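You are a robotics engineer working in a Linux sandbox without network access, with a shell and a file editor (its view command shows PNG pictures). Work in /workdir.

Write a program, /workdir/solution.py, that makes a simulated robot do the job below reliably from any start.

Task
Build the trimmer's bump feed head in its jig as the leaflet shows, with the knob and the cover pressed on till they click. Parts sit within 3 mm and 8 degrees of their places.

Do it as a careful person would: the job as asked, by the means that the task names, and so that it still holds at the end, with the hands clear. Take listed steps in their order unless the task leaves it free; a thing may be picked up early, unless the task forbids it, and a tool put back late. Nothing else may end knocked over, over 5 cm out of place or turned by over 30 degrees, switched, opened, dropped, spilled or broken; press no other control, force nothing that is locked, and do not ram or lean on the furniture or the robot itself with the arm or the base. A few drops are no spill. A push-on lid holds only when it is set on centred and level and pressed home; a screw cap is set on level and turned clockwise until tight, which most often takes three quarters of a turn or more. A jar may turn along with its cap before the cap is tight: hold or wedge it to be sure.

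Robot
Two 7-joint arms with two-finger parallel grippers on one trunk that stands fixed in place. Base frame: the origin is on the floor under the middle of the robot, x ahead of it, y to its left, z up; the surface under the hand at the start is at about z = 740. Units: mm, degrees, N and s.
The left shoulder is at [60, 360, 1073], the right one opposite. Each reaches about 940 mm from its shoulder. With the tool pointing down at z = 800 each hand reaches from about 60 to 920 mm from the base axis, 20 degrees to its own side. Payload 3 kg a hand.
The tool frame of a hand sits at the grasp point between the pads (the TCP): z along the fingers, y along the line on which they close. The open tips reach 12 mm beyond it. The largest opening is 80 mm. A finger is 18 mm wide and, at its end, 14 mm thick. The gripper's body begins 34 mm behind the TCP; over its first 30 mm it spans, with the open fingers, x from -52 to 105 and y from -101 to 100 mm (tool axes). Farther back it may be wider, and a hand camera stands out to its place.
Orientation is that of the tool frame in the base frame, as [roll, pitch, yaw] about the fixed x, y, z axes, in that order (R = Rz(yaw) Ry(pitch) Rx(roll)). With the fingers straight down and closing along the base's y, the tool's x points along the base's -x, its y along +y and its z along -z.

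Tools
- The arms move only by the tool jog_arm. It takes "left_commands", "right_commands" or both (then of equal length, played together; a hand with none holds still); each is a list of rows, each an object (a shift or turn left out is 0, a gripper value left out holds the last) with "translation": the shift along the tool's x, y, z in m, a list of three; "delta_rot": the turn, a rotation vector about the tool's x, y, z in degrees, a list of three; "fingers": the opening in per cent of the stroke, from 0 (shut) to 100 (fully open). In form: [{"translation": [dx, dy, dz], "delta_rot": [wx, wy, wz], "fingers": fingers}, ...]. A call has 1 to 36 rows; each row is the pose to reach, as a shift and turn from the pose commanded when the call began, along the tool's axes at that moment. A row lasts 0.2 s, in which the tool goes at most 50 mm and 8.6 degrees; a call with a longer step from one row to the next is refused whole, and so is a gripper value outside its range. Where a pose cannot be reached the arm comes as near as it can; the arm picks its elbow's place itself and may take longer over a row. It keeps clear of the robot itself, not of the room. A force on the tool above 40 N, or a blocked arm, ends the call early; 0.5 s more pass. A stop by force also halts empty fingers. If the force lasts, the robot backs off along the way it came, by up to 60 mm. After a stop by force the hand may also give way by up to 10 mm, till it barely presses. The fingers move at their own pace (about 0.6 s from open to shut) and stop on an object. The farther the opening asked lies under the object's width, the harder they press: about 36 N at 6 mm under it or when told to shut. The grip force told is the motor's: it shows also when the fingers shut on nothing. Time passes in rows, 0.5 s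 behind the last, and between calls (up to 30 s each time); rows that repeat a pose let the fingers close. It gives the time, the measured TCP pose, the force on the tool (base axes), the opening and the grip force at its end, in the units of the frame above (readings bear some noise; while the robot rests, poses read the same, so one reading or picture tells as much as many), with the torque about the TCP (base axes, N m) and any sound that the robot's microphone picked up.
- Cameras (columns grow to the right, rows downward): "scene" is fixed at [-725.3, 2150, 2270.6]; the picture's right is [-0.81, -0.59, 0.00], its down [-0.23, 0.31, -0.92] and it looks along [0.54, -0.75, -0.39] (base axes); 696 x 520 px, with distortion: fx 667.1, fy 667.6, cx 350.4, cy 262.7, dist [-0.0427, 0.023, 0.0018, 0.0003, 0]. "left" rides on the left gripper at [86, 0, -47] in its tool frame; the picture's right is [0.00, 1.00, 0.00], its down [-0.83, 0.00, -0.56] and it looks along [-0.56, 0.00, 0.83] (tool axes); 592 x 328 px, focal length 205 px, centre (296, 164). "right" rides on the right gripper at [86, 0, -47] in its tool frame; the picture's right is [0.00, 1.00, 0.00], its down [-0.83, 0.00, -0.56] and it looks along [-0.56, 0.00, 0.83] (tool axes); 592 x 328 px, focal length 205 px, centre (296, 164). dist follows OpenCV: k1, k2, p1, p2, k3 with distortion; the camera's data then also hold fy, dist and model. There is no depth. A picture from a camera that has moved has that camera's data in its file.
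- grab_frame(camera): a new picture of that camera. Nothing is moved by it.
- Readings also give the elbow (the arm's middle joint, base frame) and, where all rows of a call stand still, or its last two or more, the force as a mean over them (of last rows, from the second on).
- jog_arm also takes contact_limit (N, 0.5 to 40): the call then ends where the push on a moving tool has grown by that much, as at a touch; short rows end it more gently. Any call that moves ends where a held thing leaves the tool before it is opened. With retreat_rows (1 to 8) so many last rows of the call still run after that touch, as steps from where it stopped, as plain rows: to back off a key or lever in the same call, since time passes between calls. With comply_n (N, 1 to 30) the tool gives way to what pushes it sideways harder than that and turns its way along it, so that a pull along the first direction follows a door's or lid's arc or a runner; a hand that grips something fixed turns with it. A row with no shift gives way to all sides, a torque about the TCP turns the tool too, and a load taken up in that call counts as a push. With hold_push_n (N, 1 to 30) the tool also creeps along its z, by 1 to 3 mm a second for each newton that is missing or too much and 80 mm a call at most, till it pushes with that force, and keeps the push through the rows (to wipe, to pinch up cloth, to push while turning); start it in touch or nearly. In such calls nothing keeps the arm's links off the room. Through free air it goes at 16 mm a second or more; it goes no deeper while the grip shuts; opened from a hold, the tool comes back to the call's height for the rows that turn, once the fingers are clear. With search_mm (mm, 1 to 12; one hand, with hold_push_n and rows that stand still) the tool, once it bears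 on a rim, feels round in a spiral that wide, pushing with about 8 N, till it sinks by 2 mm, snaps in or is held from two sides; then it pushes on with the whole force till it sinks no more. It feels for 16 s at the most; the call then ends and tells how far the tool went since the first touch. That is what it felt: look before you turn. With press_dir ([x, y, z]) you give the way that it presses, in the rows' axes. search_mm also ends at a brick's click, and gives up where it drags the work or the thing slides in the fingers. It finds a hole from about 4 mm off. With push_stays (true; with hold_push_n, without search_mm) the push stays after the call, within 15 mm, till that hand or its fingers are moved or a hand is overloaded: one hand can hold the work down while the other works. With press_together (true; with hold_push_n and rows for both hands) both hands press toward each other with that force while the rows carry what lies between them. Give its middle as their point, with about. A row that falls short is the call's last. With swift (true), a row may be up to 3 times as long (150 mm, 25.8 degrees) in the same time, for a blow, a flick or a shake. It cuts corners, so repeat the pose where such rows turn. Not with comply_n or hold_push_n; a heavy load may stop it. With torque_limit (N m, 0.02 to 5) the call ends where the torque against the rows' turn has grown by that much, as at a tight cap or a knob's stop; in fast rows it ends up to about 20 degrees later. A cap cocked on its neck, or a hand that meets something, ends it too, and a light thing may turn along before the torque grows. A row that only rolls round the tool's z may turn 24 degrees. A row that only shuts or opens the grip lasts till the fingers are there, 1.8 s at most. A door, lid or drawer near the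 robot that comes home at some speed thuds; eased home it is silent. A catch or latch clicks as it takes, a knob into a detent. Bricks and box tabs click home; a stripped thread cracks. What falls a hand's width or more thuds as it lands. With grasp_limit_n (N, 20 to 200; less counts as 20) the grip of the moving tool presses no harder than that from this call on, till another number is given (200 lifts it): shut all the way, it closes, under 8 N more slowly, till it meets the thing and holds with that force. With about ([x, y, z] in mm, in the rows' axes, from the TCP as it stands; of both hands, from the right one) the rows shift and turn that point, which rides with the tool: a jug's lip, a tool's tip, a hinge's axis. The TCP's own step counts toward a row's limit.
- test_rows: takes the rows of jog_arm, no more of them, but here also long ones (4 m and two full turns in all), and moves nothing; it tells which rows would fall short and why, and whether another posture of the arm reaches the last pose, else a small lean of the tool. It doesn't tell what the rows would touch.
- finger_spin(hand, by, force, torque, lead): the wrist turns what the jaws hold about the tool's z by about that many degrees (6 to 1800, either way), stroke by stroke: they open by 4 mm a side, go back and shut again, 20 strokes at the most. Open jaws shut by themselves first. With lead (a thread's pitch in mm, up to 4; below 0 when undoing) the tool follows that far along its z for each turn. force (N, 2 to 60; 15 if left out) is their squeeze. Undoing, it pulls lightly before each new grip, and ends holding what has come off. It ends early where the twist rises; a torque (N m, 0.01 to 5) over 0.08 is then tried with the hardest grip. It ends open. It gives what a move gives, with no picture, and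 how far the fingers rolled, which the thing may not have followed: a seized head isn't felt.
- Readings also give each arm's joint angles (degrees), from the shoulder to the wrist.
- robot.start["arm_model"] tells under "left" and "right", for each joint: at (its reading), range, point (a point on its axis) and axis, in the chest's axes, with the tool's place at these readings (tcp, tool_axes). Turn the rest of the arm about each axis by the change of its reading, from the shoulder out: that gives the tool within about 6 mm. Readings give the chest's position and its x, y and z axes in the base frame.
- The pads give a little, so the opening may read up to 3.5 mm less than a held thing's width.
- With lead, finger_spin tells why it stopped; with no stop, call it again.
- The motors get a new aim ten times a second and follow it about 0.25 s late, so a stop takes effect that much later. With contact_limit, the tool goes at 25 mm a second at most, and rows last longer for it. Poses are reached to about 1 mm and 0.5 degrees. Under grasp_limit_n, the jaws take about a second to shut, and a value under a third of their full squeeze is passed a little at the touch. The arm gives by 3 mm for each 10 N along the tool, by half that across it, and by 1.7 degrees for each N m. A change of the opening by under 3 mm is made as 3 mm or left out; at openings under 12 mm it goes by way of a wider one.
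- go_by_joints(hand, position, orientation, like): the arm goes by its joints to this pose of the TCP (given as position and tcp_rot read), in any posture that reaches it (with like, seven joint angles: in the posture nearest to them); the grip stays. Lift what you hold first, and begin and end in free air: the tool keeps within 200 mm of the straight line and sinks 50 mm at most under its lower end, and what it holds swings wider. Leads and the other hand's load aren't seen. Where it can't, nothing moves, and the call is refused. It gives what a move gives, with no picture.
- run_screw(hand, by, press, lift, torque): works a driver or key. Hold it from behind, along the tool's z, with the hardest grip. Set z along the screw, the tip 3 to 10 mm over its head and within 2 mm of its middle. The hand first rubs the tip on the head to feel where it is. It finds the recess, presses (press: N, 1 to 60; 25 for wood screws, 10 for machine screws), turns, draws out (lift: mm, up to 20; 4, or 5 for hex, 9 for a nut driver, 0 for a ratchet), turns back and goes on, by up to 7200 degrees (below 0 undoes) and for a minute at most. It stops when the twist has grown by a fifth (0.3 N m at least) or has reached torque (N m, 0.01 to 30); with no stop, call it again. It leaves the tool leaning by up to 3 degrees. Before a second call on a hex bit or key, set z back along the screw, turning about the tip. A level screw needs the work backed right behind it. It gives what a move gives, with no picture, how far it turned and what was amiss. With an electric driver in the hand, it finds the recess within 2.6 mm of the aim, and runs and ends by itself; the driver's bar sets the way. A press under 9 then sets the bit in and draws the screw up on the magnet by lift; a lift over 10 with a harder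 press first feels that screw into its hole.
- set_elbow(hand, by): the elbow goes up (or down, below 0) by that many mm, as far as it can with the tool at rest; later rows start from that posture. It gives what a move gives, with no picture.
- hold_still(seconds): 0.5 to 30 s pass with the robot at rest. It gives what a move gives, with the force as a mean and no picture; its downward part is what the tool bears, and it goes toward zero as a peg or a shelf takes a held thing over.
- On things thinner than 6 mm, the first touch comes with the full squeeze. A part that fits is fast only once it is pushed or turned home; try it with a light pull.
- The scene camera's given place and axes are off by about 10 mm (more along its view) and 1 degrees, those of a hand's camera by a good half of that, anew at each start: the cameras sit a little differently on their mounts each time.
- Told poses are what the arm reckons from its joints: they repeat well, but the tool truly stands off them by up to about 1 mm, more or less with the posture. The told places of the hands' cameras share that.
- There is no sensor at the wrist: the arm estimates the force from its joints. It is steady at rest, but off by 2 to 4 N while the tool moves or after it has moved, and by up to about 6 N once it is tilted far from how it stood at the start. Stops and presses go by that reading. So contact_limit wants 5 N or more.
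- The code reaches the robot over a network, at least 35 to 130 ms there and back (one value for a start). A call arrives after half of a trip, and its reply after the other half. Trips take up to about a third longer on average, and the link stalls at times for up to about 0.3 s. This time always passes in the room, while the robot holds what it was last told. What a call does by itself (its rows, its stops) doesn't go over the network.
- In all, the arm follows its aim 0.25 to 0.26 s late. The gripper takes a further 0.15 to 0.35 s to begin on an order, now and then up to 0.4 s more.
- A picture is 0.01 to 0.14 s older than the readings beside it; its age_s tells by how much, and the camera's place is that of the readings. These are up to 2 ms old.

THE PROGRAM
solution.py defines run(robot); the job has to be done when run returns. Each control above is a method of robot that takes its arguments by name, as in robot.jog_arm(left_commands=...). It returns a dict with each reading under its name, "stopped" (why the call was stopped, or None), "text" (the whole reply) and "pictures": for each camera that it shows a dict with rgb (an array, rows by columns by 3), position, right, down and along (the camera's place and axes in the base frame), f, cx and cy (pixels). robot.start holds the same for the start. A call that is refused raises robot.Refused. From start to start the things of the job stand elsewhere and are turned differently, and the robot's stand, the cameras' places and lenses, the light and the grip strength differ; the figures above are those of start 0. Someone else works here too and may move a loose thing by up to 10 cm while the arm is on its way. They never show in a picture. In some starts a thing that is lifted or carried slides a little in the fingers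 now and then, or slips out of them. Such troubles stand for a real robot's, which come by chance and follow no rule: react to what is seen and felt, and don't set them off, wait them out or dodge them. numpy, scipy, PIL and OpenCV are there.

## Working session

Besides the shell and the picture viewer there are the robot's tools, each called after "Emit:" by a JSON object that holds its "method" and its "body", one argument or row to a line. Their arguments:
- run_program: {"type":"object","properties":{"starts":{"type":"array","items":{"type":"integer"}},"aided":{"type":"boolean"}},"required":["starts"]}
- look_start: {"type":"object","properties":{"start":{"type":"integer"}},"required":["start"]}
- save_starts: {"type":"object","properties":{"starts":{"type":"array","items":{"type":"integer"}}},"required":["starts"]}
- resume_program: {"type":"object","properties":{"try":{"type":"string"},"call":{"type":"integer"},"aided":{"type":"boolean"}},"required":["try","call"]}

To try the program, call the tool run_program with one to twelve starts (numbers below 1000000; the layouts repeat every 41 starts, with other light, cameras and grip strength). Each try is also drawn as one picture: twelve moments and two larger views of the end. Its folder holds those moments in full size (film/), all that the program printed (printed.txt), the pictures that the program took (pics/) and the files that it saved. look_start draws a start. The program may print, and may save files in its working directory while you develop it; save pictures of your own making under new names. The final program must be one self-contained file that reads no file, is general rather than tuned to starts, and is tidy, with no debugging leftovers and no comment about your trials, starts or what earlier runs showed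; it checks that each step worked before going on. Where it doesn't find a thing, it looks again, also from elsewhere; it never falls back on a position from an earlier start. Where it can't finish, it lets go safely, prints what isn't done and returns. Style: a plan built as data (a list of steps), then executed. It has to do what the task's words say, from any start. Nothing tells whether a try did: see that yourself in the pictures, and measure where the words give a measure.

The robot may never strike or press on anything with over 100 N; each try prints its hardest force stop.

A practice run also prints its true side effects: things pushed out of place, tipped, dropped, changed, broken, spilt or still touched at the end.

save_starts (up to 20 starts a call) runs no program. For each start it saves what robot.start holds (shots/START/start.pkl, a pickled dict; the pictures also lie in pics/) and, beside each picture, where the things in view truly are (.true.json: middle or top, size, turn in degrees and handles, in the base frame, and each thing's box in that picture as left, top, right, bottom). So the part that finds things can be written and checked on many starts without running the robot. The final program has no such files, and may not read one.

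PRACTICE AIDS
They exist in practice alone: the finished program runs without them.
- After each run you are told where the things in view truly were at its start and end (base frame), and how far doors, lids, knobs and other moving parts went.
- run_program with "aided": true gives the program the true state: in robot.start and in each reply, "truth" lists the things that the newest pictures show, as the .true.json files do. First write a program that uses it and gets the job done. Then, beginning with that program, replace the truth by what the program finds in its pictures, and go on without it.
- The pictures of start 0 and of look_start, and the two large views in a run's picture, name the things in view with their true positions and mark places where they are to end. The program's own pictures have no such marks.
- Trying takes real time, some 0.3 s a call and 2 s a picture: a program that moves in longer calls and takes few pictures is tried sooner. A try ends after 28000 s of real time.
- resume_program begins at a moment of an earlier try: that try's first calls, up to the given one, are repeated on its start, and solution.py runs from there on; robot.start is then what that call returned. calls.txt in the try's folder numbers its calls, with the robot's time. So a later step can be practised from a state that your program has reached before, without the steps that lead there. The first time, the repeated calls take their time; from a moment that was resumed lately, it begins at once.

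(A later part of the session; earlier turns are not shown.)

```bash
cd /workdir && sed -n 338,380p solution.py; echo ......; sed -n 640,1060p solution.py
```

```text
        return shift(*self.state[side + "_position"]) @ turn("xyz", *self.state[side + "_tcp_rot"])

    def joints(self, side):
        return self.arms[side].signs * self.state[side + "_joint angles"]

    def gap(self, side):
        return self.state[side + "_finger_gap"]

    def call(self, name, **arguments):
        try:
            self.state = {**self.state, **getattr(self.robot, name)(**arguments)}
        except self.robot.Refused as refusal:
            raise Trouble(f"{name} was refused: {refusal}") from refusal
        self.clicks += bool(re.search(r"heard.*(snap|click)", self.state["text"]))
        return self.state

    def jog(self, side, target, step=25.0, **options):
        """Goes straight to the target pose, and tells whether it got through without a stop."""
        change = inv(self.tool(side)) @ target
        twist = Rotation.from_matrix(change[:3, :3]).as_rotvec(degrees=True)
        count = int(min(max(np.linalg.norm(change[:3, 3]) / step, np.linalg.norm(twist) / 6), 35)) + 1
        rows = [{"translation": (change[:3, 3] * share / 1000).tolist(), "delta_rot": (twist * share).tolist()}
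                for share in np.arange(1, count + 1) / count]
        return not self.call("jog_arm", **{side + "_commands": rows}, **options)["stopped"]

    def fingers(self, side, opening, **options):
        """Opens or shuts the fingers, and tells whether they got through without a stop."""
        rows = [{"fingers": float(np.clip(opening / 0.8, 0, 100))}]
        return not self.call("jog_arm", **{side + "_commands": rows}, **options)["stopped"]

    def out_of_bounds(self, side, posture_of):
        """The room that this arm keeps well away from, with the other arm in the posture that a function gives."""
        other = SIDES[side == "left"]
        arm, joints = self.arms[other], posture_of(other)[None]
        return (KEEP_OUT + placed([Solid("box", (105, 105), -130, 15)], arm.forward(joints)[0][0])
                + [Solid("round", radius, -radius, radius, shift(*centre))
                   for centre, radius in zip(arm.links(joints)[0], Arm.LINK_RADII)])

    def postures(self, side, tools, hand, things, margin=FREE_AIR):
        """For each tool pose the best joints, and their cost: infinite where there is no way."""
        arm, count, bounds = self.arms[side], len(SWINGS[side]), self.out_of_bounds(side, self.parked.get)
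        best, cost = np.zeros((len(tools), 7)), np.full(len(tools), np.inf)
        near = np.flatnonzero(np.linalg.norm(tools[:, :3, 3] - 207 * tools[:, :3, 2] - arm.points[0], axis=1) < 810)
......
            *rounds((11.2, 14, 20), at=shift(55, 180)), Solid("box", (33, 33), 14, 26),
            *(Solid("box", (12.6, 7.6), 14, 17.3, shift(-35, y)) for y in (150, 205))]
HOUSING = [Solid("round", 46, 27, 58.5, bore=43, slit=13), *rounds((43, 28, 31), (9.5, 31, 40.3)),
           *mirrored((3.6, 1.4), 27, 58, 9.95, 44), *mirrored((6.35, 1.4), 27, 40.5, 0, 44),
           *mirrored((2.7, 1.4), 43, 57, 46.7, 12.2)]

# A part's frame has its origin in the part's middle, and the kit's axes once the part is fitted.
BOLT = [Solid("hexagon", 7.5, 5.5, 16), *rounds((3.9, -16, 5.5))]
EYELET = [*mirrored((9, 1.1), -9, 9.2, 0, 3.05), Solid("box", (6, 1.95), -9, 9),
          *rounds((2.6, -4.15, 4.15), at=turn("x", 90))]
SPRING = [Solid("round", 12.5, -13, 13, bore=10.5)]
SPOOL = rounds((37, -18.3, -16.5), (34.7, -16.5, 1.7), (37, 1.7, 4.1), (17, 4.1, 18.2))
KNOB = rounds((26, -13.2, -10.4), (21.9, -10.4, 8.9), (19.5, 8.9, 12.8))
COVER = [Solid("round", 46, 1.2, 2.8, bore=23), Solid("round", 27.8, 2.8, 13.7, bore=23),
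         *mirrored((1.45, 10.2), -13.5, 2.8, 47.75, 0)]

# The leaflet is a tent card; its frame has its origin at the middle of its front foot.
SHEET = turn("y", 27)
LEAFLET = [Solid("box", (2, 212), 0, 299, SHEET @ shift(1)),
           Solid("box", (2, 212), 0, 273, shift(193) @ turn("y", -12.5)),
           Solid("box", (25, 205), 0, 190, shift(135)), Solid("box", (96, 212), 0, 3, shift(97))]


# ---------------------------------------------------------------- bright metal

# Neither the green top nor wood, in light or shade, has any of this mix of red, green and blue; grey has.
FOREIGN = np.float32([0.18, -0.71, 0.67])


def skin(solids, step):
    """Points all over the surface, and the normal at each, as long as the area that it stands for."""
    reach = np.max([np.abs(solid.pose[:3, :3]) @ solid.extent + np.abs(solid.pose[:3, 3]) for solid in solids], 0)
    points = grid(*(span(size + step, step) for size in reach))
    depth = distance(solids, points)
    points, depth = points[(depth <= 0) & (depth > -step)], depth[(depth <= 0) & (depth > -step)]
    normals = unit(np.stack([distance(solids, points + axis) - depth for axis in 1e-3 * np.eye(3)], 1)
                   - np.stack([distance(solids, points - axis) - depth for axis in 1e-3 * np.eye(3)], 1))
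    return points - depth[:, None] * normals, normals * step ** 2


class Gleam:
    """The shine round one spot of a view. Bright metal shows where it mirrors the room, not the table."""

    def __init__(self, view, spot, others):
        self.view, self.others, self.scale = view, others, view.pixel(spot)
        window = np.zeros(view.rgb.shape[:2], np.uint8)
        ball = view.project(spot + 28 * unit(grid(*[(-1, -0.4, 0.4, 1)] * 3)))
        cv2.fillConvexPoly(window, cv2.convexHull(np.clip(ball, -4000, 4000).astype(np.int32)), 1)
        self.window = (window * ~view.covered(others, 2)).astype(np.float32)
        shine = view.rgb @ FOREIGN
        known = cv2.GaussianBlur(shine, (0, 0), 1.0)[self.window > 0]
        self.shine = (shine - (np.percentile(known, 35) if len(known) else 0)) * self.window
        self.images = {}

    def image(self, blur):
        if blur not in self.images:
            pixels = max(blur / self.scale, 0.6)
            smooth = cv2.GaussianBlur(self.shine, (0, 0), pixels)
            self.images[blur] = cv2.GaussianBlur(smooth, (0, 0), pixels) / (np.linalg.norm(smooth) + 20)
        return self.images[blur]

    def template(self, part, pose, hiding):
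        """The part's points that shine in this view, a weight for each, and the share that the window shows."""
        points, normals = apply(pose, part.skin[0]), part.skin[1] @ pose[:3, :3].T
        to_eye, sizes = unit(self.view.eye() - points), np.linalg.norm(normals, axis=1)
        areas = (to_eye * normals).sum(1)
        weights = areas * np.clip(3 * (2 * areas * normals[:, 2] / (sizes ** 2 + 1e-9) - to_eye[:, 2]) + 0.5, 0, 1)
        if part.wire:
            weights = 0.3 * sizes
        lit = np.flatnonzero(weights > 0)
        lit = lit[self.view.shows(points[lit], [] if part.wire else placed(part.model, pose))]
        whole = weights[lit].sum() + 1e-6
        lit = lit[self.view.shows(points[lit], hiding)]
        pixels = self.view.project(points[lit])
        weights = weights[lit] * lookup(self.window, pixels) / self.scale ** 2
        if weights.sum() < 3:
            return part.skin[0][:1], np.zeros(1), 0.0
        pixels = np.round(pixels - pixels.min(0) + 10).astype(int)
        canvas = np.zeros(pixels.max(0) + 10, np.float32)
        np.add.at(canvas, tuple(pixels.T), weights)
        share = weights.sum() * self.scale ** 2 / whole
        weights = weights / np.maximum(cv2.GaussianBlur(canvas, (0, 0), 1.0)[tuple(pixels.T)], 1)
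        canvas[:] = 0
        np.add.at(canvas, tuple(pixels.T), weights)
        norm = np.linalg.norm(cv2.GaussianBlur(canvas, (0, 0), max(part.blur / self.scale, 0.6)))
        return part.skin[0][lit], weights / norm, share


def likeness(gleams, part, pose, hiding):
    """A function that tells from 0 to 1 how well the shine, and a wire's edges, fit the part at poses near this one."""
    templates = [gleam.template(part, pose, hiding) for gleam in gleams]
    shares = sum(share for _, _, share in templates) + 0.1
    coils = [gleam.view.traced(apply(pose, part.wire[0]), part.wire[1] @ pose[:3, :3].T, hiding)
             for gleam in gleams if part.wire]

    def like(poses):
        shine = sum(share / shares * lookup(gleam.image(part.blur), gleam.view.project(apply(poses, points))) @ weights
                    for gleam, (points, weights, share) in zip(gleams, templates))
        edges = sum(gleam.view.agreement(apply(poses @ inv(pose), points), normals, 0.6).sum(-1)
                    for gleam, (points, normals) in zip(gleams, coils))
        return 0.7 * shine + 1.2 * edges / (sum(len(points) for points, _ in coils) + 20) if part.wire else shine

    return like


def polish(gleams, part, pose, hiding):
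    """The best pose near this one, and how well it fits."""
    for step in (0.9, 0.45, 0.2):
        shifts = grid(span(2 * step, step), span(2 * step, step), span(step, step))
        poses = np.repeat([nudge(pose, [0, 0, 0, 0, 0, yaw]) for yaw in span(10 * step, 5 * step)], len(shifts), 0)
        poses[:, :3, 3] += np.tile(shifts, (5, 1))
        pose = poses[likeness(gleams, part, pose, hiding)(poses).argmax()]
    return float(likeness(gleams, part, pose, hiding)(pose)), pose


# ---------------------------------------------------------------- finding the kit and what stands round it

WOOD = np.array([168, 140, 103])


def chart(frame, xs, ys, z):
    """A level sheet of cells, rows along the frame's x and columns along its y."""
    return apply(frame, grid(xs, ys, [z])).reshape(len(xs), len(ys), 3)


def ramp(values, low, high):
    return np.clip((values - low) / (high - low), 0, 1)


def greenness(view):
    return ramp(view.tint(-1, 1, 0), -0.03, 0.1)


def find_kit(views):
    """The kit's pose: its board is a plain oblong in the green top, with the housing near its middle."""
    step, best = 5, []
    cells = chart(shift(600), span(550, step), span(650, step), TABLE + 10)
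    green, seen = top_map(views, [greenness(view) for view in views], [1 - view.blocked for view in views], cells)
    green = ((2 * green - 1) * (seen > 0.5)).astype(np.float32)
    patch = chart(np.eye(4), span(290, step), span(290, step), 0)
    for yaw in range(0, 180, 4):
        outside = Solid("box", BOARD[0].size, -500, 500, turn("z", yaw)).distance(patch)
        rim, inside = (outside > 4) & (outside < 24), (outside < -4) & (outside > -30)
        match = cv2.filter2D(green, -1, np.float32(rim / rim.sum() - inside / inside.sum()))
        best.append((match.max(), yaw, cells.reshape(-1, 3)[match.argmax()]))
    match, yaw, (x, y, _) = max(best, key=lambda entry: entry[0])
    board = fit(views, BOARD, shift(x, y, TABLE) @ turn("z", yaw) @ shift(-20), FLAT, (10, 8, 6, 4))
    ends = [board, board @ shift(40) @ turn("z", 180)]
    quality, kit = scan(views, HOUSING[:1], ends, grid(span(12, 2), span(12, 2), [0]))[0]
    if match < 0.9 or quality < 0.2:
        raise Trouble("the board with the housing is not in sight")
    return min(ends, key=lambda end: np.abs(end - kit).max())


def find_table(views, kit):
    """The outline of the green top round the kit, a little inside its edge."""
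    cells = chart(kit @ shift(-70), span(330, 5), span(520, 5), 0)
    green, seen = top_map(views, [greenness(view) for view in views], [1 - view.blocked for view in views], cells)
    top = (green > 0.7) & (seen > 0.5) | (distance(placed(BOARD, kit), cells) < 25)
    labels, _ = ndimage.label(ndimage.binary_erosion(top, np.ones((5, 5))))
    return cv2.convexHull(np.float32(cells[labels == np.bincount(labels[labels > 0]).argmax()][:, :2]))[:, 0]


def within(outline, points):
    """Which points lie over a convex outline."""
    sides, ways = np.roll(outline, -1, 0) - outline, points[..., None, :2] - outline
    return np.all(sides[:, 0] * ways[..., 1] - sides[:, 1] * ways[..., 0] >= 0, -1)


def balance(views, kit):
    """The gains that give the board its own colour in one camera's pictures; these get them at once."""
    wood = apply(kit @ BOARD[0].pose, grid(span(80, 8), span(220, 8), [6]))
    colours = np.vstack([lookup(view.rgb, view.project(wood[view.shows(wood, [])])) for view in views])
    gain = WOOD / np.median(colours, 0) if len(colours) > 50 else np.ones(3)
    for view in views:
        view.rgb *= np.float32(gain)
    return gain


def calibrate(views, kit, others):
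    """Corrects one camera's mount by its views of the kit; gives how well the kit then fits, and its pose."""
    mount, tries = views[0].mount, []
    for guess in ((0, 0, 0), (0, 0, -14), (0, 0, 14), *grid((-5, 5), (-5, 5), (-14, 14))):
        mount[:] = *guess, 0, 0, 0
        pose = fit(views, BOARD, kit, FLAT, (20, 14, 10), others, mount)
        pose = fit(views, BOARD + HOUSING[:1], pose, FLAT, (10, 8, 6, 4), others, mount)
        pose = fit(views, BOARD + HOUSING, pose, RAISED, (4, 3, 2, 1.5), others, mount)
        tries.append((score(views[-4:], HOUSING, pose, others), pose, mount.copy()))
        if tries[-1][0] > 0.45:
            break
    quality, pose, mount[:] = max(tries, key=lambda entry: entry[0])
    return quality, pose


def find_leaflet(views, kit):
    """The leaflet's pose: where a sheet behind the board is white just inside its edges and not outside."""
    whites = [ramp(view.tint(*FOREIGN), 0.03, 0.07) * ramp(view.rgb.min(2), 70, 110) for view in views]

    def border(inset):
        foot = grid([0], span(200, 10), [inset]) if inset > 0 else grid([inset], span(200, 10), [0]) @ SHEET[:3, :3]
        return apply(SHEET, np.vstack([foot, grid([0], (inset - 210, 210 - inset), np.arange(15, 290, 15))]))

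    pose = kit @ shift(190)
    for reach, step in (((70, 60, 12), 6), ((8, 8, 2), 2)):
        poses = np.array([pose @ shift(x, y) @ turn("z", yaw)
                          for x, y, yaw in grid(span(reach[0], step), span(reach[1], step), span(reach[2], step / 3))])
        inner, outer = (top_map(views, whites, [1 - view.blocked for view in views], apply(poses, border(inset)))
                        for inset in (step + 1, -step - 1))
        weights = np.minimum(inner[1], outer[1])
        match = ((inner[0] - outer[0]) * weights).sum(1) / (weights.sum(1) + 20)
        pose = poses[match.argmax()]
    if match.max() < 0.2:
        raise Trouble("the leaflet is not in sight")
    return pose @ shift(-5)  # its foot lies in its own shade


def find_cloth(views, kit):
    """Stepped solids round each heap of orange cloth beside the board."""
    step, heaps = 4, []
    cells = chart(np.eye(4), span(300, step), span(600, step), 10)
    orange, _ = top_map(views, [ramp(view.tint(1, 0, -1), 0.55, 0.7) for view in views],
                        [1 - view.blocked for view in views], apply(kit, cells))
    cloth = (orange > 0.6) & (distance(BOARD, cells) > 30)
    labels, count = ndimage.label(ndimage.binary_opening(cloth, np.ones((4, 4))))
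    for label in range(1, count + 1):
        foot = cells[labels == label][:, :2]
        if len(foot) * step ** 2 > 5000:
            middle, half = (foot.max(0) + foot.min(0)) / 2, np.ptp(foot, axis=0) / 2
            heaps += [Solid("box", np.maximum(half - inset, 50), 0, height, kit @ shift(*middle))
                      for inset, height in ((0, 65), (25, 100), (45, 132))]
    return heaps


# ---------------------------------------------------------------- finding the parts

def foreignness(view):
    return ramp(view.tint(*FOREIGN), 0.02, 0.1)


def purpleness(view):
    return ramp(view.tint(*FOREIGN), 0.24, 0.34)


def greyness(view):
    return foreignness(view) * (1 - purpleness(view))


def darkness(view):
    return greyness(view) * ramp(view.rgb.mean(2), 140, 80)


@dataclass
class Faces:
    """Two opposite faces by which a part is held."""

    yaws: tuple  # the directions of the line between them
    width: float
    half: float  # half their breadth
    heights: tuple
    slant: float = 0  # so held, the part may be let go with this much tilt, and settles upright


@dataclass(eq=False)
class Kind:
    """A kind of part: how it looks and how it is held."""

    name: str
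    model: list
    period: int  # the turn about its axis after which it is the same again; 0 if it is round
    faces: list  # it is fitted by the first of these
    tips: float  # how low the fingertips may reach while it is fitted
    squeeze: float
    count: int = 1
    flips: tuple = (np.eye(4),)  # turns that leave it the same, end for end
    paint: object = None  # a large part's colour,
    disc: tuple = ()  # and the radii between which it shows
    skin: tuple = ()  # a metal part's surface,
    blur: float = 0.5
    wire: tuple = ()  # its coils,
    rests: tuple = ()  # and the ways it rests on a level top: a pose, and the yaws to try


ALL_ROUND = range(0, 180, 15)
END_FOR_END = (np.eye(4), turn("y", 180))
KINDS = {kind.name: kind for kind in (
    Kind("cover", COVER, 180, [Faces(yaws, 55.6, 2, (2.8, 13.7)) for yaws in ((90, 75, 105, 60, 120), ALL_ROUND)],
         4.2, 22, paint=purpleness, disc=(25, 45)),
    Kind("spool", SPOOL, 0, [Faces(ALL_ROUND, 34, 2, (4.1, 18.2))], 6.2, 40, paint=darkness, disc=(0, 34)),
    Kind("knob", KNOB, 0, [Faces(ALL_ROUND, 43.8, 2, (-10.4, 8.9))], -4.5, 45, paint=greyness, disc=(0, 20)),
    Kind("bolt", BOLT, 60, [Faces((30, 90, 150), 13, 3.7, (5.5, 16)), Faces((0, 60, 120), 14.5, 2, (5.5, 16), 2)],
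         10, 30, skin=skin(BOLT, 0.7),
         rests=((shift(z=16), range(0, 60, 20)), (shift(z=6) @ turn("x", 83), range(0, 360, 20)))),
    Kind("eyelet", EYELET, 180, [Faces((90,), 8.3, 9, (-9, 9), 24), Faces((0,), 18, 4.1, (-9, 9), 15)], 0, 30,
         count=2, flips=END_FOR_END, skin=skin(EYELET[:3], 0.5), blur=0.4,
         rests=((shift(z=9), range(0, 180, 15)), (shift(z=9) @ turn("y", 90), range(0, 180, 15)),
                (shift(z=4.15) @ turn("x", 90), range(0, 180, 18)))),
    Kind("spring", SPRING, 0, [Faces(ALL_ROUND, 25, 2, (-13, 13), 20)], 0, 25, flips=END_FOR_END,
         skin=skin([Solid("round", 12.2, -12.8, 12.8, bore=11.2)], 1.0), blur=1.3,
         wire=join([Solid("round", 11.6, z - 2.4, z + 2.4).edges(2) for z in (-9.6, 0, 9.6)]),
         rests=((shift(z=13), (0,)), (shift(z=12.5) @ turn("x", 90), range(0, 180, 20)))))}


def lowest(kind, pose):
    return apply(pose, cloud(kind.model, 3))[:, 2].min()


def highest(kind, pose):
    return apply(pose, cloud(kind.model, 3))[:, 2].max()


def floor_height(ground, points):
    """The height of the ground's highest top under each point."""
    heights = np.full(points.shape[:-1], TABLE)
    for solid in ground:
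        level = points * [1, 1, 0] + solid.pose[:3, 3] * [0, 0, 1]
        heights = np.where(solid.distance(level) < 0, np.maximum(heights, solid.pose[2, 3] + solid.half), heights)
    return heights


def layers(views, paint, known, table, heights, step):
    """Cells in level layers over the table (its outline), and how surely the views show this paint in each."""
    xs, ys = (np.arange(low, high, step) for low, high in zip(table.min(0), table.max(0)))
    cells = np.array([chart(np.eye(4), xs, ys, TABLE + z) for z in heights], np.float32)
    total = count = 0
    for view in views:
        free = ~view.covered(known, 3)
        weight = np.minimum(260 ** 2 / ((cells - np.float32(view.eye())) ** 2).sum(-1), 1.5)
        values = lookup(np.dstack([paint(view) * free, free]), view.project(cells))
        total, count = total + weight * values[..., 0], count + weight * values[..., 1]
    return cells, np.float32(total / (count + 0.4)) * within(table, cells[0])


def peaks(cells, match, least, apart, count):
    found = []
    while match.max() > least and len(found) < count:
        found.append(cells.reshape(-1, 3)[match.argmax()].astype(float))
        match[np.linalg.norm((cells - found[-1])[..., :2], axis=-1) < apart] = 0
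    return found


def spot_large(views, kind, known, table):
    """Places with a disc of this part's size and colour, the clearest first."""
    step = 3
    cells, maps = layers(views, kind.paint, known, table, range(16, 58, 6), step)
    radius = np.linalg.norm(chart(np.eye(4), span(66, step), span(66, step), 0), axis=2)
    inside = (radius >= kind.disc[0]) & (radius < kind.disc[1])
    rim = (radius > kind.disc[1] + 6) & (radius < kind.disc[1] + 18)
    match = np.array([cv2.filter2D(layer, -1, np.float32(inside / inside.sum() - rim / rim.sum())) for layer in maps])
    return peaks(cells, match, 0.2, 50, 3)


def spot_small(views, known, ground, table, count):
    """Places where something small shines, the clearest first."""
    cells, maps = layers(views, foreignness, known, table, range(6, 54, 4), 2)
    match = ndimage.gaussian_filter(maps, (0, 1.5, 1.5)) - 0.8 * ndimage.uniform_filter(maps, (0, 25, 25))
    likely = match > 0.15
    over = cells[likely][:, 2] - floor_height(ground, cells[likely])
    match[likely] *= (over > 3) & (over < 37) & (distance(known, cells[likely] - [0, 0, 0.5] * over[:, None]) > 2)
    return peaks(cells, match, 0.15, 24, count)


def find_lugs(views, pose):
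    """The cover's pose turned about its axis, so that its lugs are where something sticks out past its rim."""
    angles = np.radians(np.r_[span(9, 3), span(3, 3) + 18, span(3, 3) - 18])
    ring = np.c_[48 * np.cos(angles), 48 * np.sin(angles), np.full(13, 2.8)]
    poses = np.array([pose @ turn("z", yaw) for yaw in range(0, 360, 2)])
    painted, _ = top_map(views, [foreignness(view) for view in views], [1 - view.blocked for view in views],
                         apply(poses, ring))
    match = painted[:, :7].mean(1) - painted[:, 7:].mean(1)
    return poses[match.reshape(2, -1).sum(0).argmax()]


def turn_by_lugs(views, kind, pose, others):
    """The pose turned a little about its axis, so that the edges of the part's lugs fit best."""
    lugs, body = ([solid for solid in kind.model if (solid.kind == "box") == box] for box in (True, False))
    poses = [pose @ turn("z", yaw) for yaw in span(7, 0.5)]
    return max(poses, key=lambda pose: score(views, lugs, pose, [*others, *placed(body, pose)]))


def measure_large(views, kind, spot, others, reach=9):
    """How well the part fits within reach of the spot, and its pose; it may lean on something."""
    body = [solid for solid in kind.model if solid.kind == "round"]
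    leans = [np.zeros(3)] + [size * turn("z", way)[:3, 0] for size in (10, 20) for way in range(0, 360, 600 // size)]
    poses = [nudge(shift(*spot), np.r_[0, 0, 0, lean]) for lean in leans]
    offsets = grid(span(reach, 3), span(reach, 3), span(reach / 3 + 9, 3) - 4)
    tries = scan(views, body, poses, offsets, others, 2.0)[:3]
    tries = [fit(views, body, pose, TILTING, (4, 3, 2), others) for _, pose in tries]
    pose = max(tries, key=lambda pose: score(views, body, pose, others))
    if kind.period:
        pose = turn_by_lugs(views, kind, find_lugs(views, pose), others)
    pose = fit(views, kind.model, pose, ANY_WAY if kind.period else TILTING, (2.5, 1.5), others)
    return score(views, kind.model, pose, others), pose


def measure_small(views, kinds, spot, ground, others):
    """For each way that a part of these kinds may rest near the spot: how well it fits, the kind and the pose."""
    places = grid(spot[0] + span(10.5, 1.5), spot[1] + span(10.5, 1.5), [0])
    places[:, 2] = floor_height(ground, places)
    middle = np.r_[spot[:2], np.median(places[:, 2])]
    gleams = [Gleam(view, middle + [0, 0, 14], others) for view in views]
    offsets, results = np.array([shift(*place) for place in places - middle]), []
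    for kind in kinds:
        for rest, yaws in kind.rests:
            tries = []
            for yaw in yaws:
                pose = shift(*middle) @ turn("z", yaw) @ rest
                match = likeness(gleams, kind, pose, ground)(offsets @ pose)
                tries.append((match.max(), offsets[match.argmax()] @ pose))
            quality, pose = polish(gleams, kind, max(tries, key=lambda entry: entry[0])[1], ground)
            sunk = distance(ground, apply(pose, kind.skin[0])).min() < -3
            results.append((quality - 0.2 * sunk, kind, pose))
    return results


def measure_held(view, kind, hold, gap):
    """A large part's pose in the tool frame, and how well it fits; it may have slid or tipped in the fingers."""
    views = [view.from_hand(min((gap + 1.2) / kind.faces[0].width, 1))]
    body = [solid for solid in kind.model if solid.kind == "round"]
    poses = [nudge(hold, [0, 0, 0, 0, tip, 0]) for tip in span(12, 6)]
    tries = scan(views, body, poses, grid(span(4, 2), [0], np.arange(-2, 9, 2)), blur=2.0)
    holds = [fit(views, body, pose, TILTING, (5, 3, 2)) for _, pose in tries[:2]]
```

```bash
cd /workdir && sed -n 1060,1400p solution.py
```

```text
    holds = [fit(views, body, pose, TILTING, (5, 3, 2)) for _, pose in tries[:2]]
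    holds.append(fit(views, body, shift(*(tries[0][1] - hold)[:3, 3]) @ hold, (0, 1, 2), (6, 4, 3, 2)))
    hold = holds[np.argmax([score(views, body, pose) * bias for pose, bias in zip(holds, (1, 1, 1.15))])]
    if kind.period:
        hold = fit(views, kind.model, turn_by_lugs(views, kind, hold, []), RAISED, (2, 1.5))
    return score(views, kind.model, hold), hold


def middle_of_fingers(view, gap):
    """How far along the tool's y the fingers stand off their middle, by the mirror likeness of their edges."""
    points = grid([9], np.arange(max(gap / 2 - 6, 1), gap / 2 + 18, 0.4), np.arange(-14, 15, 0.5))
    offsets, edges = span(3.5, 0.1), view.edge_field(0.8)
    one, other = (lookup(edges, view.project(apply(view.tool, side + offsets[:, None, None] * [0, 1, 0])))
                  for side in (points, points * [1, -1, 1]))
    return offsets[(one * other * [1, -1]).sum((1, 2)).argmax()]


# ---------------------------------------------------------------- looking round the bench

PARKING = {"left": ((500, 430, 1130), (450, 430, 1130), (500, 380, 1140)),
           "right": ((620, -340, 1110), (600, -300, 1130), (560, -260, 1140))}
OVERVIEWS = ((620, 150, -15), (500, 60, -5), (600, 40, 10), (450, 200, -20))
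LEFTWARD = {"left": 1, "right": -1}
SURE = {"large": 0.33, "small": 0.62}


def up_to(height):
    return Solid("box", (2000, 2000), 0, height)


@dataclass(eq=False)
class Item:
    """A loose part, as well as it is known; its pose is as the camera of one side sees it."""

    kind: Kind
    pose: np.ndarray
    quality: float
    side: str = None
    views: list = field(default_factory=list)
    stood: bool = False  # whether a hand has stood it there

    def solids(self):
        return placed(self.kind.model, self.pose)

    def sure(self):
        return self.quality > SURE["large" if self.kind.paint else "small"]


class Bench:
    """What stands on the table, and the looks that tell it."""

    def __init__(self, rig):
        self.rig = rig
        self.mounts, self.gains = {side: np.zeros(6) for side in SIDES}, dict.fromkeys(SIDES, 1.0)
        self.random = np.random.default_rng(0)
        self.unseen = [up_to(TABLE + 270)]  # room that may hold anything
        self.kit, self.housing = np.eye(4), {}
        self.ground, self.standing, self.overview = [], [], []
        self.items, self.fitted = [], []
        self.missed = []  # the poses at which a part could not be taken

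    def assembly(self, housing):
        """The parts that are in the housing."""
        return [solid for kind, seat in self.fitted for solid in placed(kind.model, housing @ seat)]

    def top(self):
        """The height of the housing, with what is in it, over the table."""
        return max([58.5] + [highest(kind, seat) for kind, seat in self.fitted])

    def landmarks(self, without=None):
        """What rises over the board and the table; the housing is told in detail for a part that has fallen on it."""
        housing = [Solid("round", 48.5, 14, self.top(), self.kit)] if self.ground else []
        if without and without.kind.paint and distance(housing, without.pose[:3, 3]) < 20:
            housing = placed(HOUSING, self.kit) + self.assembly(self.kit)
        loose = [solid for item in self.items if item is not without for solid in item.solids()]
        return housing + self.standing + loose

    def things(self, without=None):
        return [up_to(TABLE), *self.unseen, *self.ground, *self.landmarks(without)]

    def misses(self, item):
        return sum(np.linalg.norm((pose - item.pose)[:2, 3]) < 25 for pose in self.missed)

    def snap(self, side):
        picture = self.rig.call("grab_frame", camera=side)["pictures"][side]
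        return View(picture, self.rig.tool(side), self.rig.gap(side), self.mounts[side], self.gains[side])

    def reach(self, side, tools):
        """Takes the hand to the first of these poses that it can get to."""
        joints, costs = self.rig.postures(side, np.array(tools), hand_cloud(80), self.things())
        for k in np.flatnonzero(np.isfinite(costs)):
            with contextlib.suppress(NoWay):
                if np.abs(self.rig.tool(side) - tools[k]).max() > 3:
                    self.rig.travel(side, joints[k], self.things())
                return
        raise NoWay(f"the {side} arm has no room")

    def park(self, side):
        self.reach(side, [shift(*place) @ fingers_down() for place in PARKING[side]])
        self.rig.parked[side] = self.rig.joints(side)

    def make_room(self, side):
        self.park(SIDES[side == "left"])

    def viewpoints(self, side, targets, reach, count, without):
        """Postures that show the targets from about so far, from many sides, against a plain ground."""
        draws = self.random.uniform((0, -38, 0, -0.5, -0.35), (360, 38, 1, 0.5, 0.25), (1000, 5))
        aims = targets[self.random.integers(len(targets), size=len(draws))]
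        tools = np.array([shift(*aim) @ fingers_down(yaw, lean)
                          @ shift(*-apply(CAMERA, np.array([[across, down, 1]]) * (0.9 * reach + 170 * far ** 2))[0])
                          for aim, (yaw, lean, far, across, down) in zip(aims, draws)])
        joints, costs = self.rig.postures(side, tools, hand_cloud(self.rig.gap(side)), self.things(), FREE_AIR + 4)
        joints, cameras, costs = (values[np.isfinite(costs)] for values in (joints, tools @ CAMERA, costs))
        if not len(joints):
            return []
        across, down, along = np.moveaxis(apply(inv(cameras), targets), -1, 0)
        rays = cameras[:, None, :3, 3] - targets
        ranges, rays = np.linalg.norm(rays, axis=2), unit(rays)
        merit = ((np.abs(across) < 1.15 * along) & (down > -0.7 * along) & (down < 0.3 * along)
                 ) * np.minimum(reach / ranges, 1) ** 1.5 * ramp(rays[..., 2], 0.25, 0.85)
        seen = np.nonzero(merit)
        drop = (targets[seen[1], 2] - TABLE) / rays[seen][:, 2]
        steps = np.hstack([-drop[:, None] * [1, 0.5], np.minimum(np.arange(20, 200, 14), ranges[seen][:, None])])
        clear = distance(self.landmarks(without), targets[seen[1], None] + steps[..., None] * rays[seen][:, None], 10.0)
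        merit[seen] *= (clear[:, 2:].min(1) > 4) * np.where(clear[:, :2].min(1) > 3, 1, 0.15)
        now, chosen = self.rig.joints(side), []
        for _ in range(count):
            worth = merit.mean(1) * np.exp(-0.06 * costs - np.abs(joints - now).max(1) / 700)
            best = worth.argmax()
            if worth[best] > 0:
                now = joints[best]
                chosen.append(now)
                alike = np.exp(((rays * rays[best]).sum(2) - 1) / 0.1)
                merit *= 1 - np.sqrt(merit[best] / (merit.max(0) + 1e-9)) * (0.4 + 0.55 * alike)
                merit[best] = 0
        return chosen

    def look(self, side, targets, reach, count, without=None):
        self.make_room(side)
        views = []
        for joints in self.viewpoints(side, targets, reach, count, without):
            try:
                self.rig.travel(side, joints, self.things())
                views.append(self.snap(side))
            except NoWay:
                continue
        return views

    def look_over(self, spots):
        """Looks from high up, and finds the kit and what stands round it."""
        views = {side: [] for side in SIDES}
        for side in SIDES:
            self.make_room(side)
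            for x, y, lean in spots:
                self.reach(side, [shift(x - back, LEFTWARD[side] * y, TABLE + 350) @ fingers_down(0, lean)
                                  for back in (0, 40, 80)])
                views[side].append(self.snap(side))
        self.overview = views["left"] + views["right"]
        self.kit = find_kit(self.overview)
        for side in SIDES:
            self.gains[side] = self.gains[side] * balance(views[side], self.kit)
        self.place_surroundings(self.overview, doubt=12)
        return views

    def place_surroundings(self, views, doubt=0):
        self.leaflet = find_leaflet(views, self.kit)
        self.standing = placed(LEAFLET, self.leaflet @ shift(-doubt)) + find_cloth(views, self.kit)
        self.ground = placed(BOARD + FIXTURES, self.kit)

    def sweep(self, side, wide=False):
        """Views of this side's half of the table, with the strip along the leaflet's foot."""
        area = grid(np.arange(-335 if wide else -160, 150, 50), span(450 if wide else 300, 50), [25])
        targets = np.vstack([apply(self.kit, area), apply(self.leaflet, grid([-22, -16], span(240, 30), [20]))])
        kept = (LEFTWARD[side] * (targets[:, 1] - self.kit[1, 3]) > -60) & (distance(self.landmarks(), targets) > 2)
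        return self.look(side, targets[kept], 240, 10 if wide else 6)

    def explore(self, wide):
        """Finds the kit, corrects the cameras by it, and lists the loose parts."""
        for side in SIDES:
            tool = self.rig.tool(side)
            self.rig.jog(side, shift(z=max(TABLE + 335 - tool[2, 3], 0)) @ tool)
            self.rig.parked[side] = self.rig.joints(side)
        self.housing, self.items = {}, []
        with contextlib.suppress(NoWay):
            self.park("left")
        views = self.look_over(OVERVIEWS[:4 if wide else 2])
        self.unseen, housing = [up_to(TABLE + 65)], {}
        for side in reversed(SIDES):
            views[side] += self.sweep(side)
            views[side] += self.look(side, apply(self.kit, grid((-35, 35), (-35, 35), [self.top() + 3])), 160, 4)
            quality, housing[side] = calibrate(views[side], self.kit, self.assembly(self.kit))
            if quality < 0.33:
                raise Displaced(f"the {side} camera can't make out the housing")
            self.kit = housing[side]
        self.place_surroundings(views["left"] + views["right"])
        self.list_items(views["left"] + views["right"])
        self.housing, self.unseen = housing, []

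    def measure_housing(self, side, view):
        """Brings the housing's place up to date; it has some play in its jig, and the board may slide."""
        housing, inside = self.housing[side], self.assembly(self.housing[side])
        for reach in (5, 14):
            _, found = scan([view], HOUSING, [housing], grid(span(reach, 1), span(reach, 1), [0]), inside, 1.2)[0]
            found = fit([view], HOUSING, found, FLAT, (3, 2, 1.5), inside)
            if score([view], HOUSING, found, self.assembly(found)) > 0.28:
                slid = shift(*(found - self.kit)[:2, 3])
                if np.linalg.norm(slid[:2, 3]) > 3:
                    self.kit, self.ground = slid @ self.kit, placed(self.ground, slid)
                    self.housing = {each: slid @ pose for each, pose in self.housing.items()}
                self.housing[side] = found
                return found
        raise Displaced("the housing is not where it was")

    def survey(self, wide=False):
        """Lists the loose parts afresh; a wide survey also looks for a large one on the housing."""
        self.items, self.unseen = [], [up_to(TABLE + 65), Solid("round", 80, 0, self.top() + 35, self.kit)]
        self.list_items([view for side in SIDES for view in self.sweep(side, wide)])
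        for kind in KINDS.values():
            if wide and kind.paint and self.missing(kind) and not any(item.kind is kind for item in self.items):
                self.search_housing(kind)
        self.unseen = []

    def search_housing(self, kind):
        item = Item(kind, self.kit @ shift(z=self.top() + 4), 0)
        views = self.look("left", apply(item.pose, grid((-40, 40), (-40, 40), [10])), 170, 4, item)
        item.quality, item.pose = measure_large(views, kind, item.pose[:3, 3], self.landmarks(item), 42)
        if item.sure():
            self.items.append(item)

    def missing(self, kind):
        """How many parts of this kind are not in the housing yet."""
        return kind.count - sum(fitted is kind for fitted, _ in self.fitted)

    def list_items(self, views):
        self.items, table = [], find_table(views + self.overview, self.kit)
        for kind in KINDS.values():
            if kind.paint and self.missing(kind):
                spots = spot_large(views, kind, self.landmarks(), table)
                guesses = (self.make_out(self.best_views(views, spot), [kind], spot) for spot in spots)
                self.items += itertools.islice(filter(Item.sure, guesses), 1)
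        kinds = [kind for kind in KINDS.values() if kind.skin and self.missing(kind)]
        wanted = sum(map(self.missing, kinds))
        for spot in spot_small(views, self.landmarks(), self.ground, table, wanted + 3) if kinds else ():
            if sum(item.sure() for item in self.items if item.kind in kinds) < wanted:
                item = self.make_out(self.best_views(views, spot), kinds, spot)
                if item.quality > 0.35:
                    self.items.append(item)

    def best_views(self, views, spot):
        def merit(view):
            ray = view.eye() - spot
            foot = spot - ray * (spot[2] - TABLE) / ray[2]
            plain = 1 if distance(self.landmarks(), np.array([foot, (foot + spot) / 2])).min() > 5 else 0.3
            return view.shows(spot[None], self.landmarks())[0] * plain * ray[2] / np.linalg.norm(ray) ** 2

        return sorted(views, key=merit)[-4:]

    def make_out(self, views, kinds, spot, without=None):
        """The part of one of these kinds that best fits what the views show near the spot."""
        others = self.landmarks(without)
        if kinds[0].paint:
            quality, pose = measure_large(views, kinds[0], spot, others + self.ground)
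            return Item(kinds[0], pose, quality)
        results = measure_small(views, kinds, spot, self.ground, others)
        quality, kind, pose = max(results, key=lambda result: result[0])
        return Item(kind, pose, quality)

    def inspect(self, item, side):
        """Looks at an item from close by; gives what is there, which takes its place, or None."""
        spot, large = item.pose[:3, 3], bool(item.kind.paint)
        targets = spot + grid((-1, 1), (-1, 1), [0]) * (25 if large else 8) + [0, 0, 10]
        views = self.look(side, targets, 140 if large else 115, 3, item)
        if not views:
            raise NoWay(f"the {side} camera can't get a close look")
        kinds = [item.kind] if large else [kind for kind in KINDS.values() if kind.skin and self.missing(kind)]
        found = self.make_out(views, kinds, spot + [0, 0, 6], item)
        found.side, found.views, found.stood = side, views, item.stood
        if not large:
            floor = floor_height(self.ground, found.pose[None, :3, 3])[0] + self.housing[side][2, 3] - self.kit[2, 3]
            found.pose[2, 3] += np.clip(floor - lowest(found.kind, found.pose), -2.5, 2.5)
        self.items.remove(item)
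        if found.quality < (0.28 if large else 0.52):
            return None
        self.items.append(found)
        return found

    def confirm(self, item, view):
        """How far a last view corrects the item's place; it may also show that the item is gone."""
        kind, spot, others = item.kind, item.pose[:3, 3], self.landmarks(item)
        if kind.paint:
            there = score([view], kind.model, item.pose, others + self.ground) > 0.15
            pose = fit([*item.views, view], kind.model, item.pose, (0, 1, 2), (2, 1.5), others + self.ground)
        else:
            gleams = [Gleam(each, spot, others) for each in (*item.views, view)]
            there = (gleams[-1].template(kind, item.pose, self.ground)[2] < 0.5
                     or polish(gleams[-1:], kind, item.pose, self.ground)[0] > 0.35)
            pose = polish(gleams, kind, item.pose, self.ground)[1]
            pose[2, 3] = spot[2]
        if not there:
            raise Moved(f"the {kind.name} is no longer where it was")
        return pose[:3, 3] - spot

    def level_floors(self, spots, radius):
        """The height of the board or the table at each spot; 0 where it is not level so far round."""
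        rings = spots[:, None] * [1, 1, 0] + [0, 0, TABLE] + radius * unit(grid((-1, 0, 1), (-1, 0, 1), [0]))
        floors = floor_height(self.ground, rings)
        green, _ = top_map(self.overview, [greenness(view) for view in self.overview],
                           [1 - view.blocked for view in self.overview], rings)
        return floors[:, 0] * ((np.ptp(floors, axis=1) < 1) & ((floors[:, 0] > TABLE) | (green.min(1) > 0.7)))

    def free_spots(self, item):
        """Level places with room all round to stand an item on, well within both arms' reach."""
        radius = np.linalg.norm(cloud(item.kind.model, 3)[:, :2], axis=1).max()
        spots = apply(self.kit, grid(np.arange(-220, 130, 20), span(220, 20), [0]))
        spots[:, 2] = self.level_floors(spots, radius + 8)
        room = distance(self.landmarks(item) + self.ground[1:], spots + [0, 0, 12], 150.0) - radius
        wide = distance(self.landmarks(item), spots + [0, 0, 12], 130.0)
        merit = 20 + wide / 25 + np.minimum(room, 40) / 15 - np.hypot(spots[:, 0] - 570, spots[:, 1]) / 70
        return peaks(spots, merit * (spots[:, 2] > 0) * (room > 14), 0, 50, 6)


# ---------------------------------------------------------------- choosing grips

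HOVER = 45.0
BODY = cloud(PALM, 13)
SWEPT_BODY = np.vstack([BODY, BODY - [0, 0, HOVER]])
UP = np.array([0, 0, 1.0])


@dataclass
class Grip:
    hold: np.ndarray  # the part's pose in the tool frame
    tool: np.ndarray  # the tool's pose as it takes the part
    widths: tuple  # the least and the most that the part measures between the pads
    opening: float
    cost: float
    slant: np.ndarray  # the part's turn as it is let go,
    rest: np.ndarray  # and once it has settled


@dataclass
```

```bash
cd /workdir && sed -n 1400,1605p solution.py
```

```text
@dataclass
class Move:
    """Taking a part with one grip, and bringing it to its seat or to a better place to take it from."""

    cost: float
    side: str = None
    grip: Grip = None
    goal: np.ndarray = None
    joints: tuple = ()
    fitting: bool = False
    dragging: bool = False


def fingertips_on(point, tool):
    """The tool, turned as it is, with the lowest edge of its fingertips at the point."""
    edge = apply(tool, np.array([[9 * np.clip(-12 * tool[2, 0], -1, 1), 0, 12]]))[0]
    return shift(*(point - edge)) @ tool


def pad_place(faces, axes, floors):
    """Where a tool with these axes has most of the faces under its pads, its tips over the floors, and how much."""
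    middle, along = np.array([0, 0, np.mean(faces.heights)]), span(10, 1)
    depth = np.full(len(along), -3.0)
    for up, level in floors:
        rise, _, sink = up @ axes
        depth = np.minimum(depth, (up @ middle + along * rise - 9 * abs(rise) - level) / -sink - 12)
    origins = middle + along[:, None] * axes[:, 0] + depth[:, None] * axes[:, 2]
    face = grid(np.linspace(-faces.half, faces.half, 5), np.linspace(*faces.heights, 14))
    face = face @ np.array([np.cross(axes[:, 1], UP), UP])
    x, _, z = np.moveaxis((face - origins[:, None]) @ axes, -1, 0)
    covered = ramp(np.minimum(9.5 - np.abs(x), np.minimum(12.5 - z, z + 6.5)), 0, 2).mean(1) * np.ptp(faces.heights)
    best = np.argmax(covered - 0.04 * np.abs(along))
    return origins[best], covered[best]


def grips(item, fitting):
    """All the ways to hold the item for fitting it, or for standing it upright elsewhere."""
    kind, found, bottom = item.kind, [], lowest(item.kind, item.pose)
    lying = 45 < tilt(item.pose) < 135
    for flip, faces in itertools.product(kind.flips, kind.faces[:1] if fitting else kind.faces):
        pose = item.pose @ flip
        if tilt(pose) > (45 if fitting else 135):
            continue
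        for yaw, lean, share in grid(np.r_[faces.yaws, np.add(faces.yaws, 180)] - 90,
                                     span(30, 5) if fitting else span(70, 2.5 if lying else 10),
                                     (0, 0.5, 0.75, 1) if lying else (0,)):
            tool = fingers_down(yaw, lean)
            way = pose[2, :3] @ tool[:3, :3]
            if way[2] > -0.5 or abs(way[1]) > (0.2 if lying else 0.5):
                continue
            slant = nudge(np.eye(4), np.r_[0, 0, 0, tool[:3, 1] * np.sign(lean) * share * faces.slant])
            foot = lowest(kind, slant)
            floors = [(pose[2, :3], bottom + 1.4 - pose[2, 3]),
                      (slant[2, :3], kind.tips if fitting or kind.paint else foot + 2.5)]
            tool[:3, 3], covered = pad_place(faces, tool[:3, :3], floors)
            headroom = np.inf if fitting else apply(slant @ tool, BODY)[:, 2].min() - foot
            if covered > 2.5 and headroom > -8:
                cost = 10 / covered + 2.5 * share ** 2 + (lean / (15 if fitting else 45)) ** 2
                cost += 3 * ramp(headroom, 10, 2)
                found.append(Grip(inv(tool), pose @ tool, (faces.width,) * 2, faces.width + (14 if kind.paint else 10),
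                                  cost, slant, np.eye(4)))
    return found


def tight_grips(item):
    """Any way to get hold of a small part where there is little room, to put it down elsewhere just as it is."""
    kind, found, middle = item.kind, [], item.pose[:3, 3]
    lie, points = shift(*-middle) @ item.pose, apply(item.pose, kind.skin[0])
    bottom, top = points[:, 2].min(), points[:, 2].max()
    thickest = (item.pose @ [0, 0, np.mean(kind.faces[0].heights), 1])[:3]
    square = heading(item.pose @ turn("y", 90 * (tilt(item.pose) > 45)))
    for yaw, lean, roll in grid(range(0, 360, 15), range(-50, 31, 10), (-10, 0, 10)):
        tool = fingers_down(square + yaw, -lean) @ turn("x", roll)
        along, across, down = tool[:3, :3].T
        for aside, tips in itertools.product((-6, 0, 6), (bottom + 1.4, (bottom + top) / 2 - 3, top - 4.5)):
            tip = thickest + aside * along
            spread = (points - tip)[np.abs((points - tip) @ along) < 11] @ across
            tip = tip + (spread.max() + spread.min()) / 2 * across
            tip[2] = tips + 9 * abs(along[2]) + (np.ptp(spread) / 2 + 12) * abs(across[2])
            x, y, z = ((points - tip) @ tool[:3, :3]).T
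            covered = min(np.mean((np.abs(x) < 9) & (z < -1) & (sign * y > 0)) for sign in (1, -1))
            widths = [np.ptp(np.r_[0, y[(np.abs(x) < 9) & (z < depth)]]) for depth in (-2.5, 2)]
            if covered > 0.02 and widths[1] < widths[0] + 1.2:  # the tips would ride up a part that widens past them
                pose = shift(*(tip - 12 * down)) @ tool
                cost = (1 + 0.3 / covered + (abs((yaw + 45) % 90 - 45) / 15) ** 2 + (lean / 30) ** 2 + abs(roll) / 5
                        + abs(aside) / 4 + (tips > bottom + 2) + 8 * ramp(widths[0], 27, 30))
                found.append(Grip(inv(pose) @ item.pose, pose, (7, np.ptp(spread)), np.ceil(np.ptp(spread)) + 6,
                                  cost, lie, lie))
    return found


def tool_costs(bench, side, tools, openings, item):
    """The best joints for each tool pose near the table, and its cost; without openings the fingers don't count."""
    things = bench.things(item)
    rounded = np.c_[(tools * [20, 20, 20, 1]).reshape(-1, 16), openings].round()
    _, first, back = np.unique(rounded, return_index=True, return_inverse=True, axis=0)
    tools, openings = tools[first], openings[first]
    joints, costs = np.zeros((len(tools), 7)), np.zeros(len(tools))
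    for opening in set(openings) - {0}:
        tips = cloud(finger_solids(opening), 6)
        points = apply(tools[openings == opening], np.vstack([tips, tips - [0, 0, 20]]))
        room = distance(things, points + 3 * UP).min(1)
        tightness = 4 * (1 + 2 * bench.misses(item)) * np.exp((1.8 - np.maximum(room, 0)) / 1.5)
        costs[openings == opening] = np.where((distance(things, points).min(1) < 0.2) | (room < 1.8), np.inf, tightness)
    for missed in bench.missed:
        costs += 6 * np.exp(-np.linalg.norm((tools - missed) * [15, 15, 15, 1], axis=(1, 2)) / 6)
    free = np.isfinite(costs)
    joints[free], more = bench.rig.postures(side, tools[free], SWEPT_BODY, things, 3.5)
    costs[free] += more
    return joints[back.ravel()], costs[back.ravel()]


def cost_of_taking(bench, side, item, shifts, choices):
    """For each shift, the cost of the best of these grips when it is shifted so."""
    tools = (shifts[:, None] @ np.array([grip.tool for grip in choices])).reshape(-1, 4, 4)
    _, costs = tool_costs(bench, side, tools, np.tile([grip.opening for grip in choices], len(shifts)), item)
    return costs.reshape(len(shifts), -1).min(1)


def seat_goals(bench, side, item, seat):
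    goals = [bench.housing[side] @ seat @ turn("z", yaw) for yaw in range(0, 360, item.kind.period or 20)]
    return np.array(goals), np.zeros(len(goals))


def spot_goals(bench, side, item, rest):
    """Places on the floor for the item to rest in this way, and the cost of taking it up again from each."""
    goals = np.array([shift(*spot) @ turn("z", yaw) for spot in bench.free_spots(item) for yaw in range(0, 360, 30)])
    if not len(goals):
        raise Trouble(f"there is no free place for the {item.kind.name}")
    resting = Item(item.kind, shift(z=-lowest(item.kind, rest)) @ rest, 1)
    choices = [grip for grip in grips(resting, tilt(rest) < 45) if apply(grip.tool, BODY)[:, 2].min() > 5]
    costs = cost_of_taking(bench, side, item, goals, sorted(choices, key=lambda grip: grip.cost)[:8])
    return goals, np.minimum(costs / 3, 6) + np.linspace(0, 1, len(goals))


def best_move(bench, side, item, choices, seat):
    """The best of these grips for bringing the item to its seat or, without one, to a free place."""
    best, fitting = Move(np.inf), seat is not None
    if not choices:
        return best
    joints, costs = tool_costs(bench, side, np.array([grip.tool for grip in choices]),
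                               np.array([grip.opening for grip in choices]), item)
    costs += [grip.cost for grip in choices]
    order = np.argsort(costs)[:min(np.isfinite(costs).sum(), 400 if fitting else 60)]
    if not len(order):
        return best
    goals, tolls = seat_goals(bench, side, item, seat) if fitting else spot_goals(bench, side, item, choices[0].rest)
    for k in order:
        if costs[k] + 1 > best.cost:
            break
        grip = choices[k]
        if bench.rig.arms[side].like(joints[k], grip.tool @ shift(z=-HOVER)) is None:
            continue
        poses = goals if fitting else goals @ shift(z=-lowest(item.kind, grip.slant)) @ grip.slant
        postures, ends = tool_costs(bench, side, poses @ inv(grip.hold),
                                    np.full(len(goals), 0 if fitting else grip.opening), item)
        end = np.argmin(ends + tolls)
        if costs[k] + ends[end] + tolls[end] < best.cost:
            best = Move(costs[k] + ends[end] + tolls[end], side, grip, poses[end], (joints[k], postures[end]), fitting)
    return best


def best_drag(bench, side, item):
    """The best way to draw a small part along its floor, under the shut fingers, to where they can get round it."""
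    middle, points = item.pose[:3, 3], apply(item.pose, cloud(item.kind.model, 3))
    ways = np.array([far * turn("z", way)[:3, 0] for way, far in grid(range(0, 360, 10), (20, 35, 50))])
    room = distance(bench.things(item), points + 2 * UP + np.linspace(0, ways, 9)[:, :, None]).min(2)
    floors = bench.level_floors(middle + ways, 8)
    ways = ways[(room.min(0) > np.minimum(room[0], 1) - 1) & (np.abs(floors - points[:, 2].min()) < 4)]
    if not len(ways):
        return Move(np.inf)
    ways = np.array([shift(*way) for way in ways])
    tolls = cost_of_taking(bench, side, item, ways, sorted(tight_grips(item), key=lambda grip: grip.cost)[:600:4])
    tolls += np.linalg.norm(ways[:, :3, 3], axis=1) / 50
    way, top = ways[tolls.argmin()], np.r_[middle[:2], points[:, 2].max() - 1]
    draws = grid(range(0, 360, 15), span(40, 10), span(5, 5), span(7, 7))
    tools = np.array([fingertips_on(top + turn("z", yaw)[:3, :2] @ aside, fingers_down(yaw, lean))
                      for yaw, lean, *aside in draws])
    (joints, costs), (_, ends) = (tool_costs(bench, side, poses, np.ones(len(tools)), item)
                                  for poses in (tools, way @ tools))
    costs += ends + tolls.min() + np.abs(draws) @ [0, 0.06, 0.2, 0.1]
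    k = costs.argmin()
    if np.isinf(costs[k]):
        return Move(np.inf)
    grip = Grip(inv(tools[k]) @ item.pose, tools[k], (0, 0), 0, 0, np.eye(4), np.eye(4))
    return Move(costs[k], side, grip, way @ item.pose, (joints[k],), dragging=True)


def choose_move(bench, item, seat, sides):
    """The best way to the seat for one of these arms; failing a good one, the way to a better place."""
    upright = not 45 < tilt(item.pose) < 135
    ways = [(lambda side: best_move(bench, side, item, grips(item, True), seat), 0),
            (lambda side: best_move(bench, side, item, grips(item, False), None), 4 + 20 * (item.stood and upright))]
    if item.kind.skin:
        ways += [(lambda side: best_move(bench, side, item, tight_grips(item), None), 10 + 20 * item.stood),
                 (lambda side: best_drag(bench, side, item), 14 + 20 * item.stood)]
    best = Move(np.inf)
    for (plan, toll), side in itertools.product(ways, sides):
        if best.cost > toll + 7:
            move = plan(side)
            move.cost += toll + 2.5 * (side != item.side)
            best = min(best, move, key=lambda move: move.cost)
    return best


# ---------------------------------------------------------------- the job
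```

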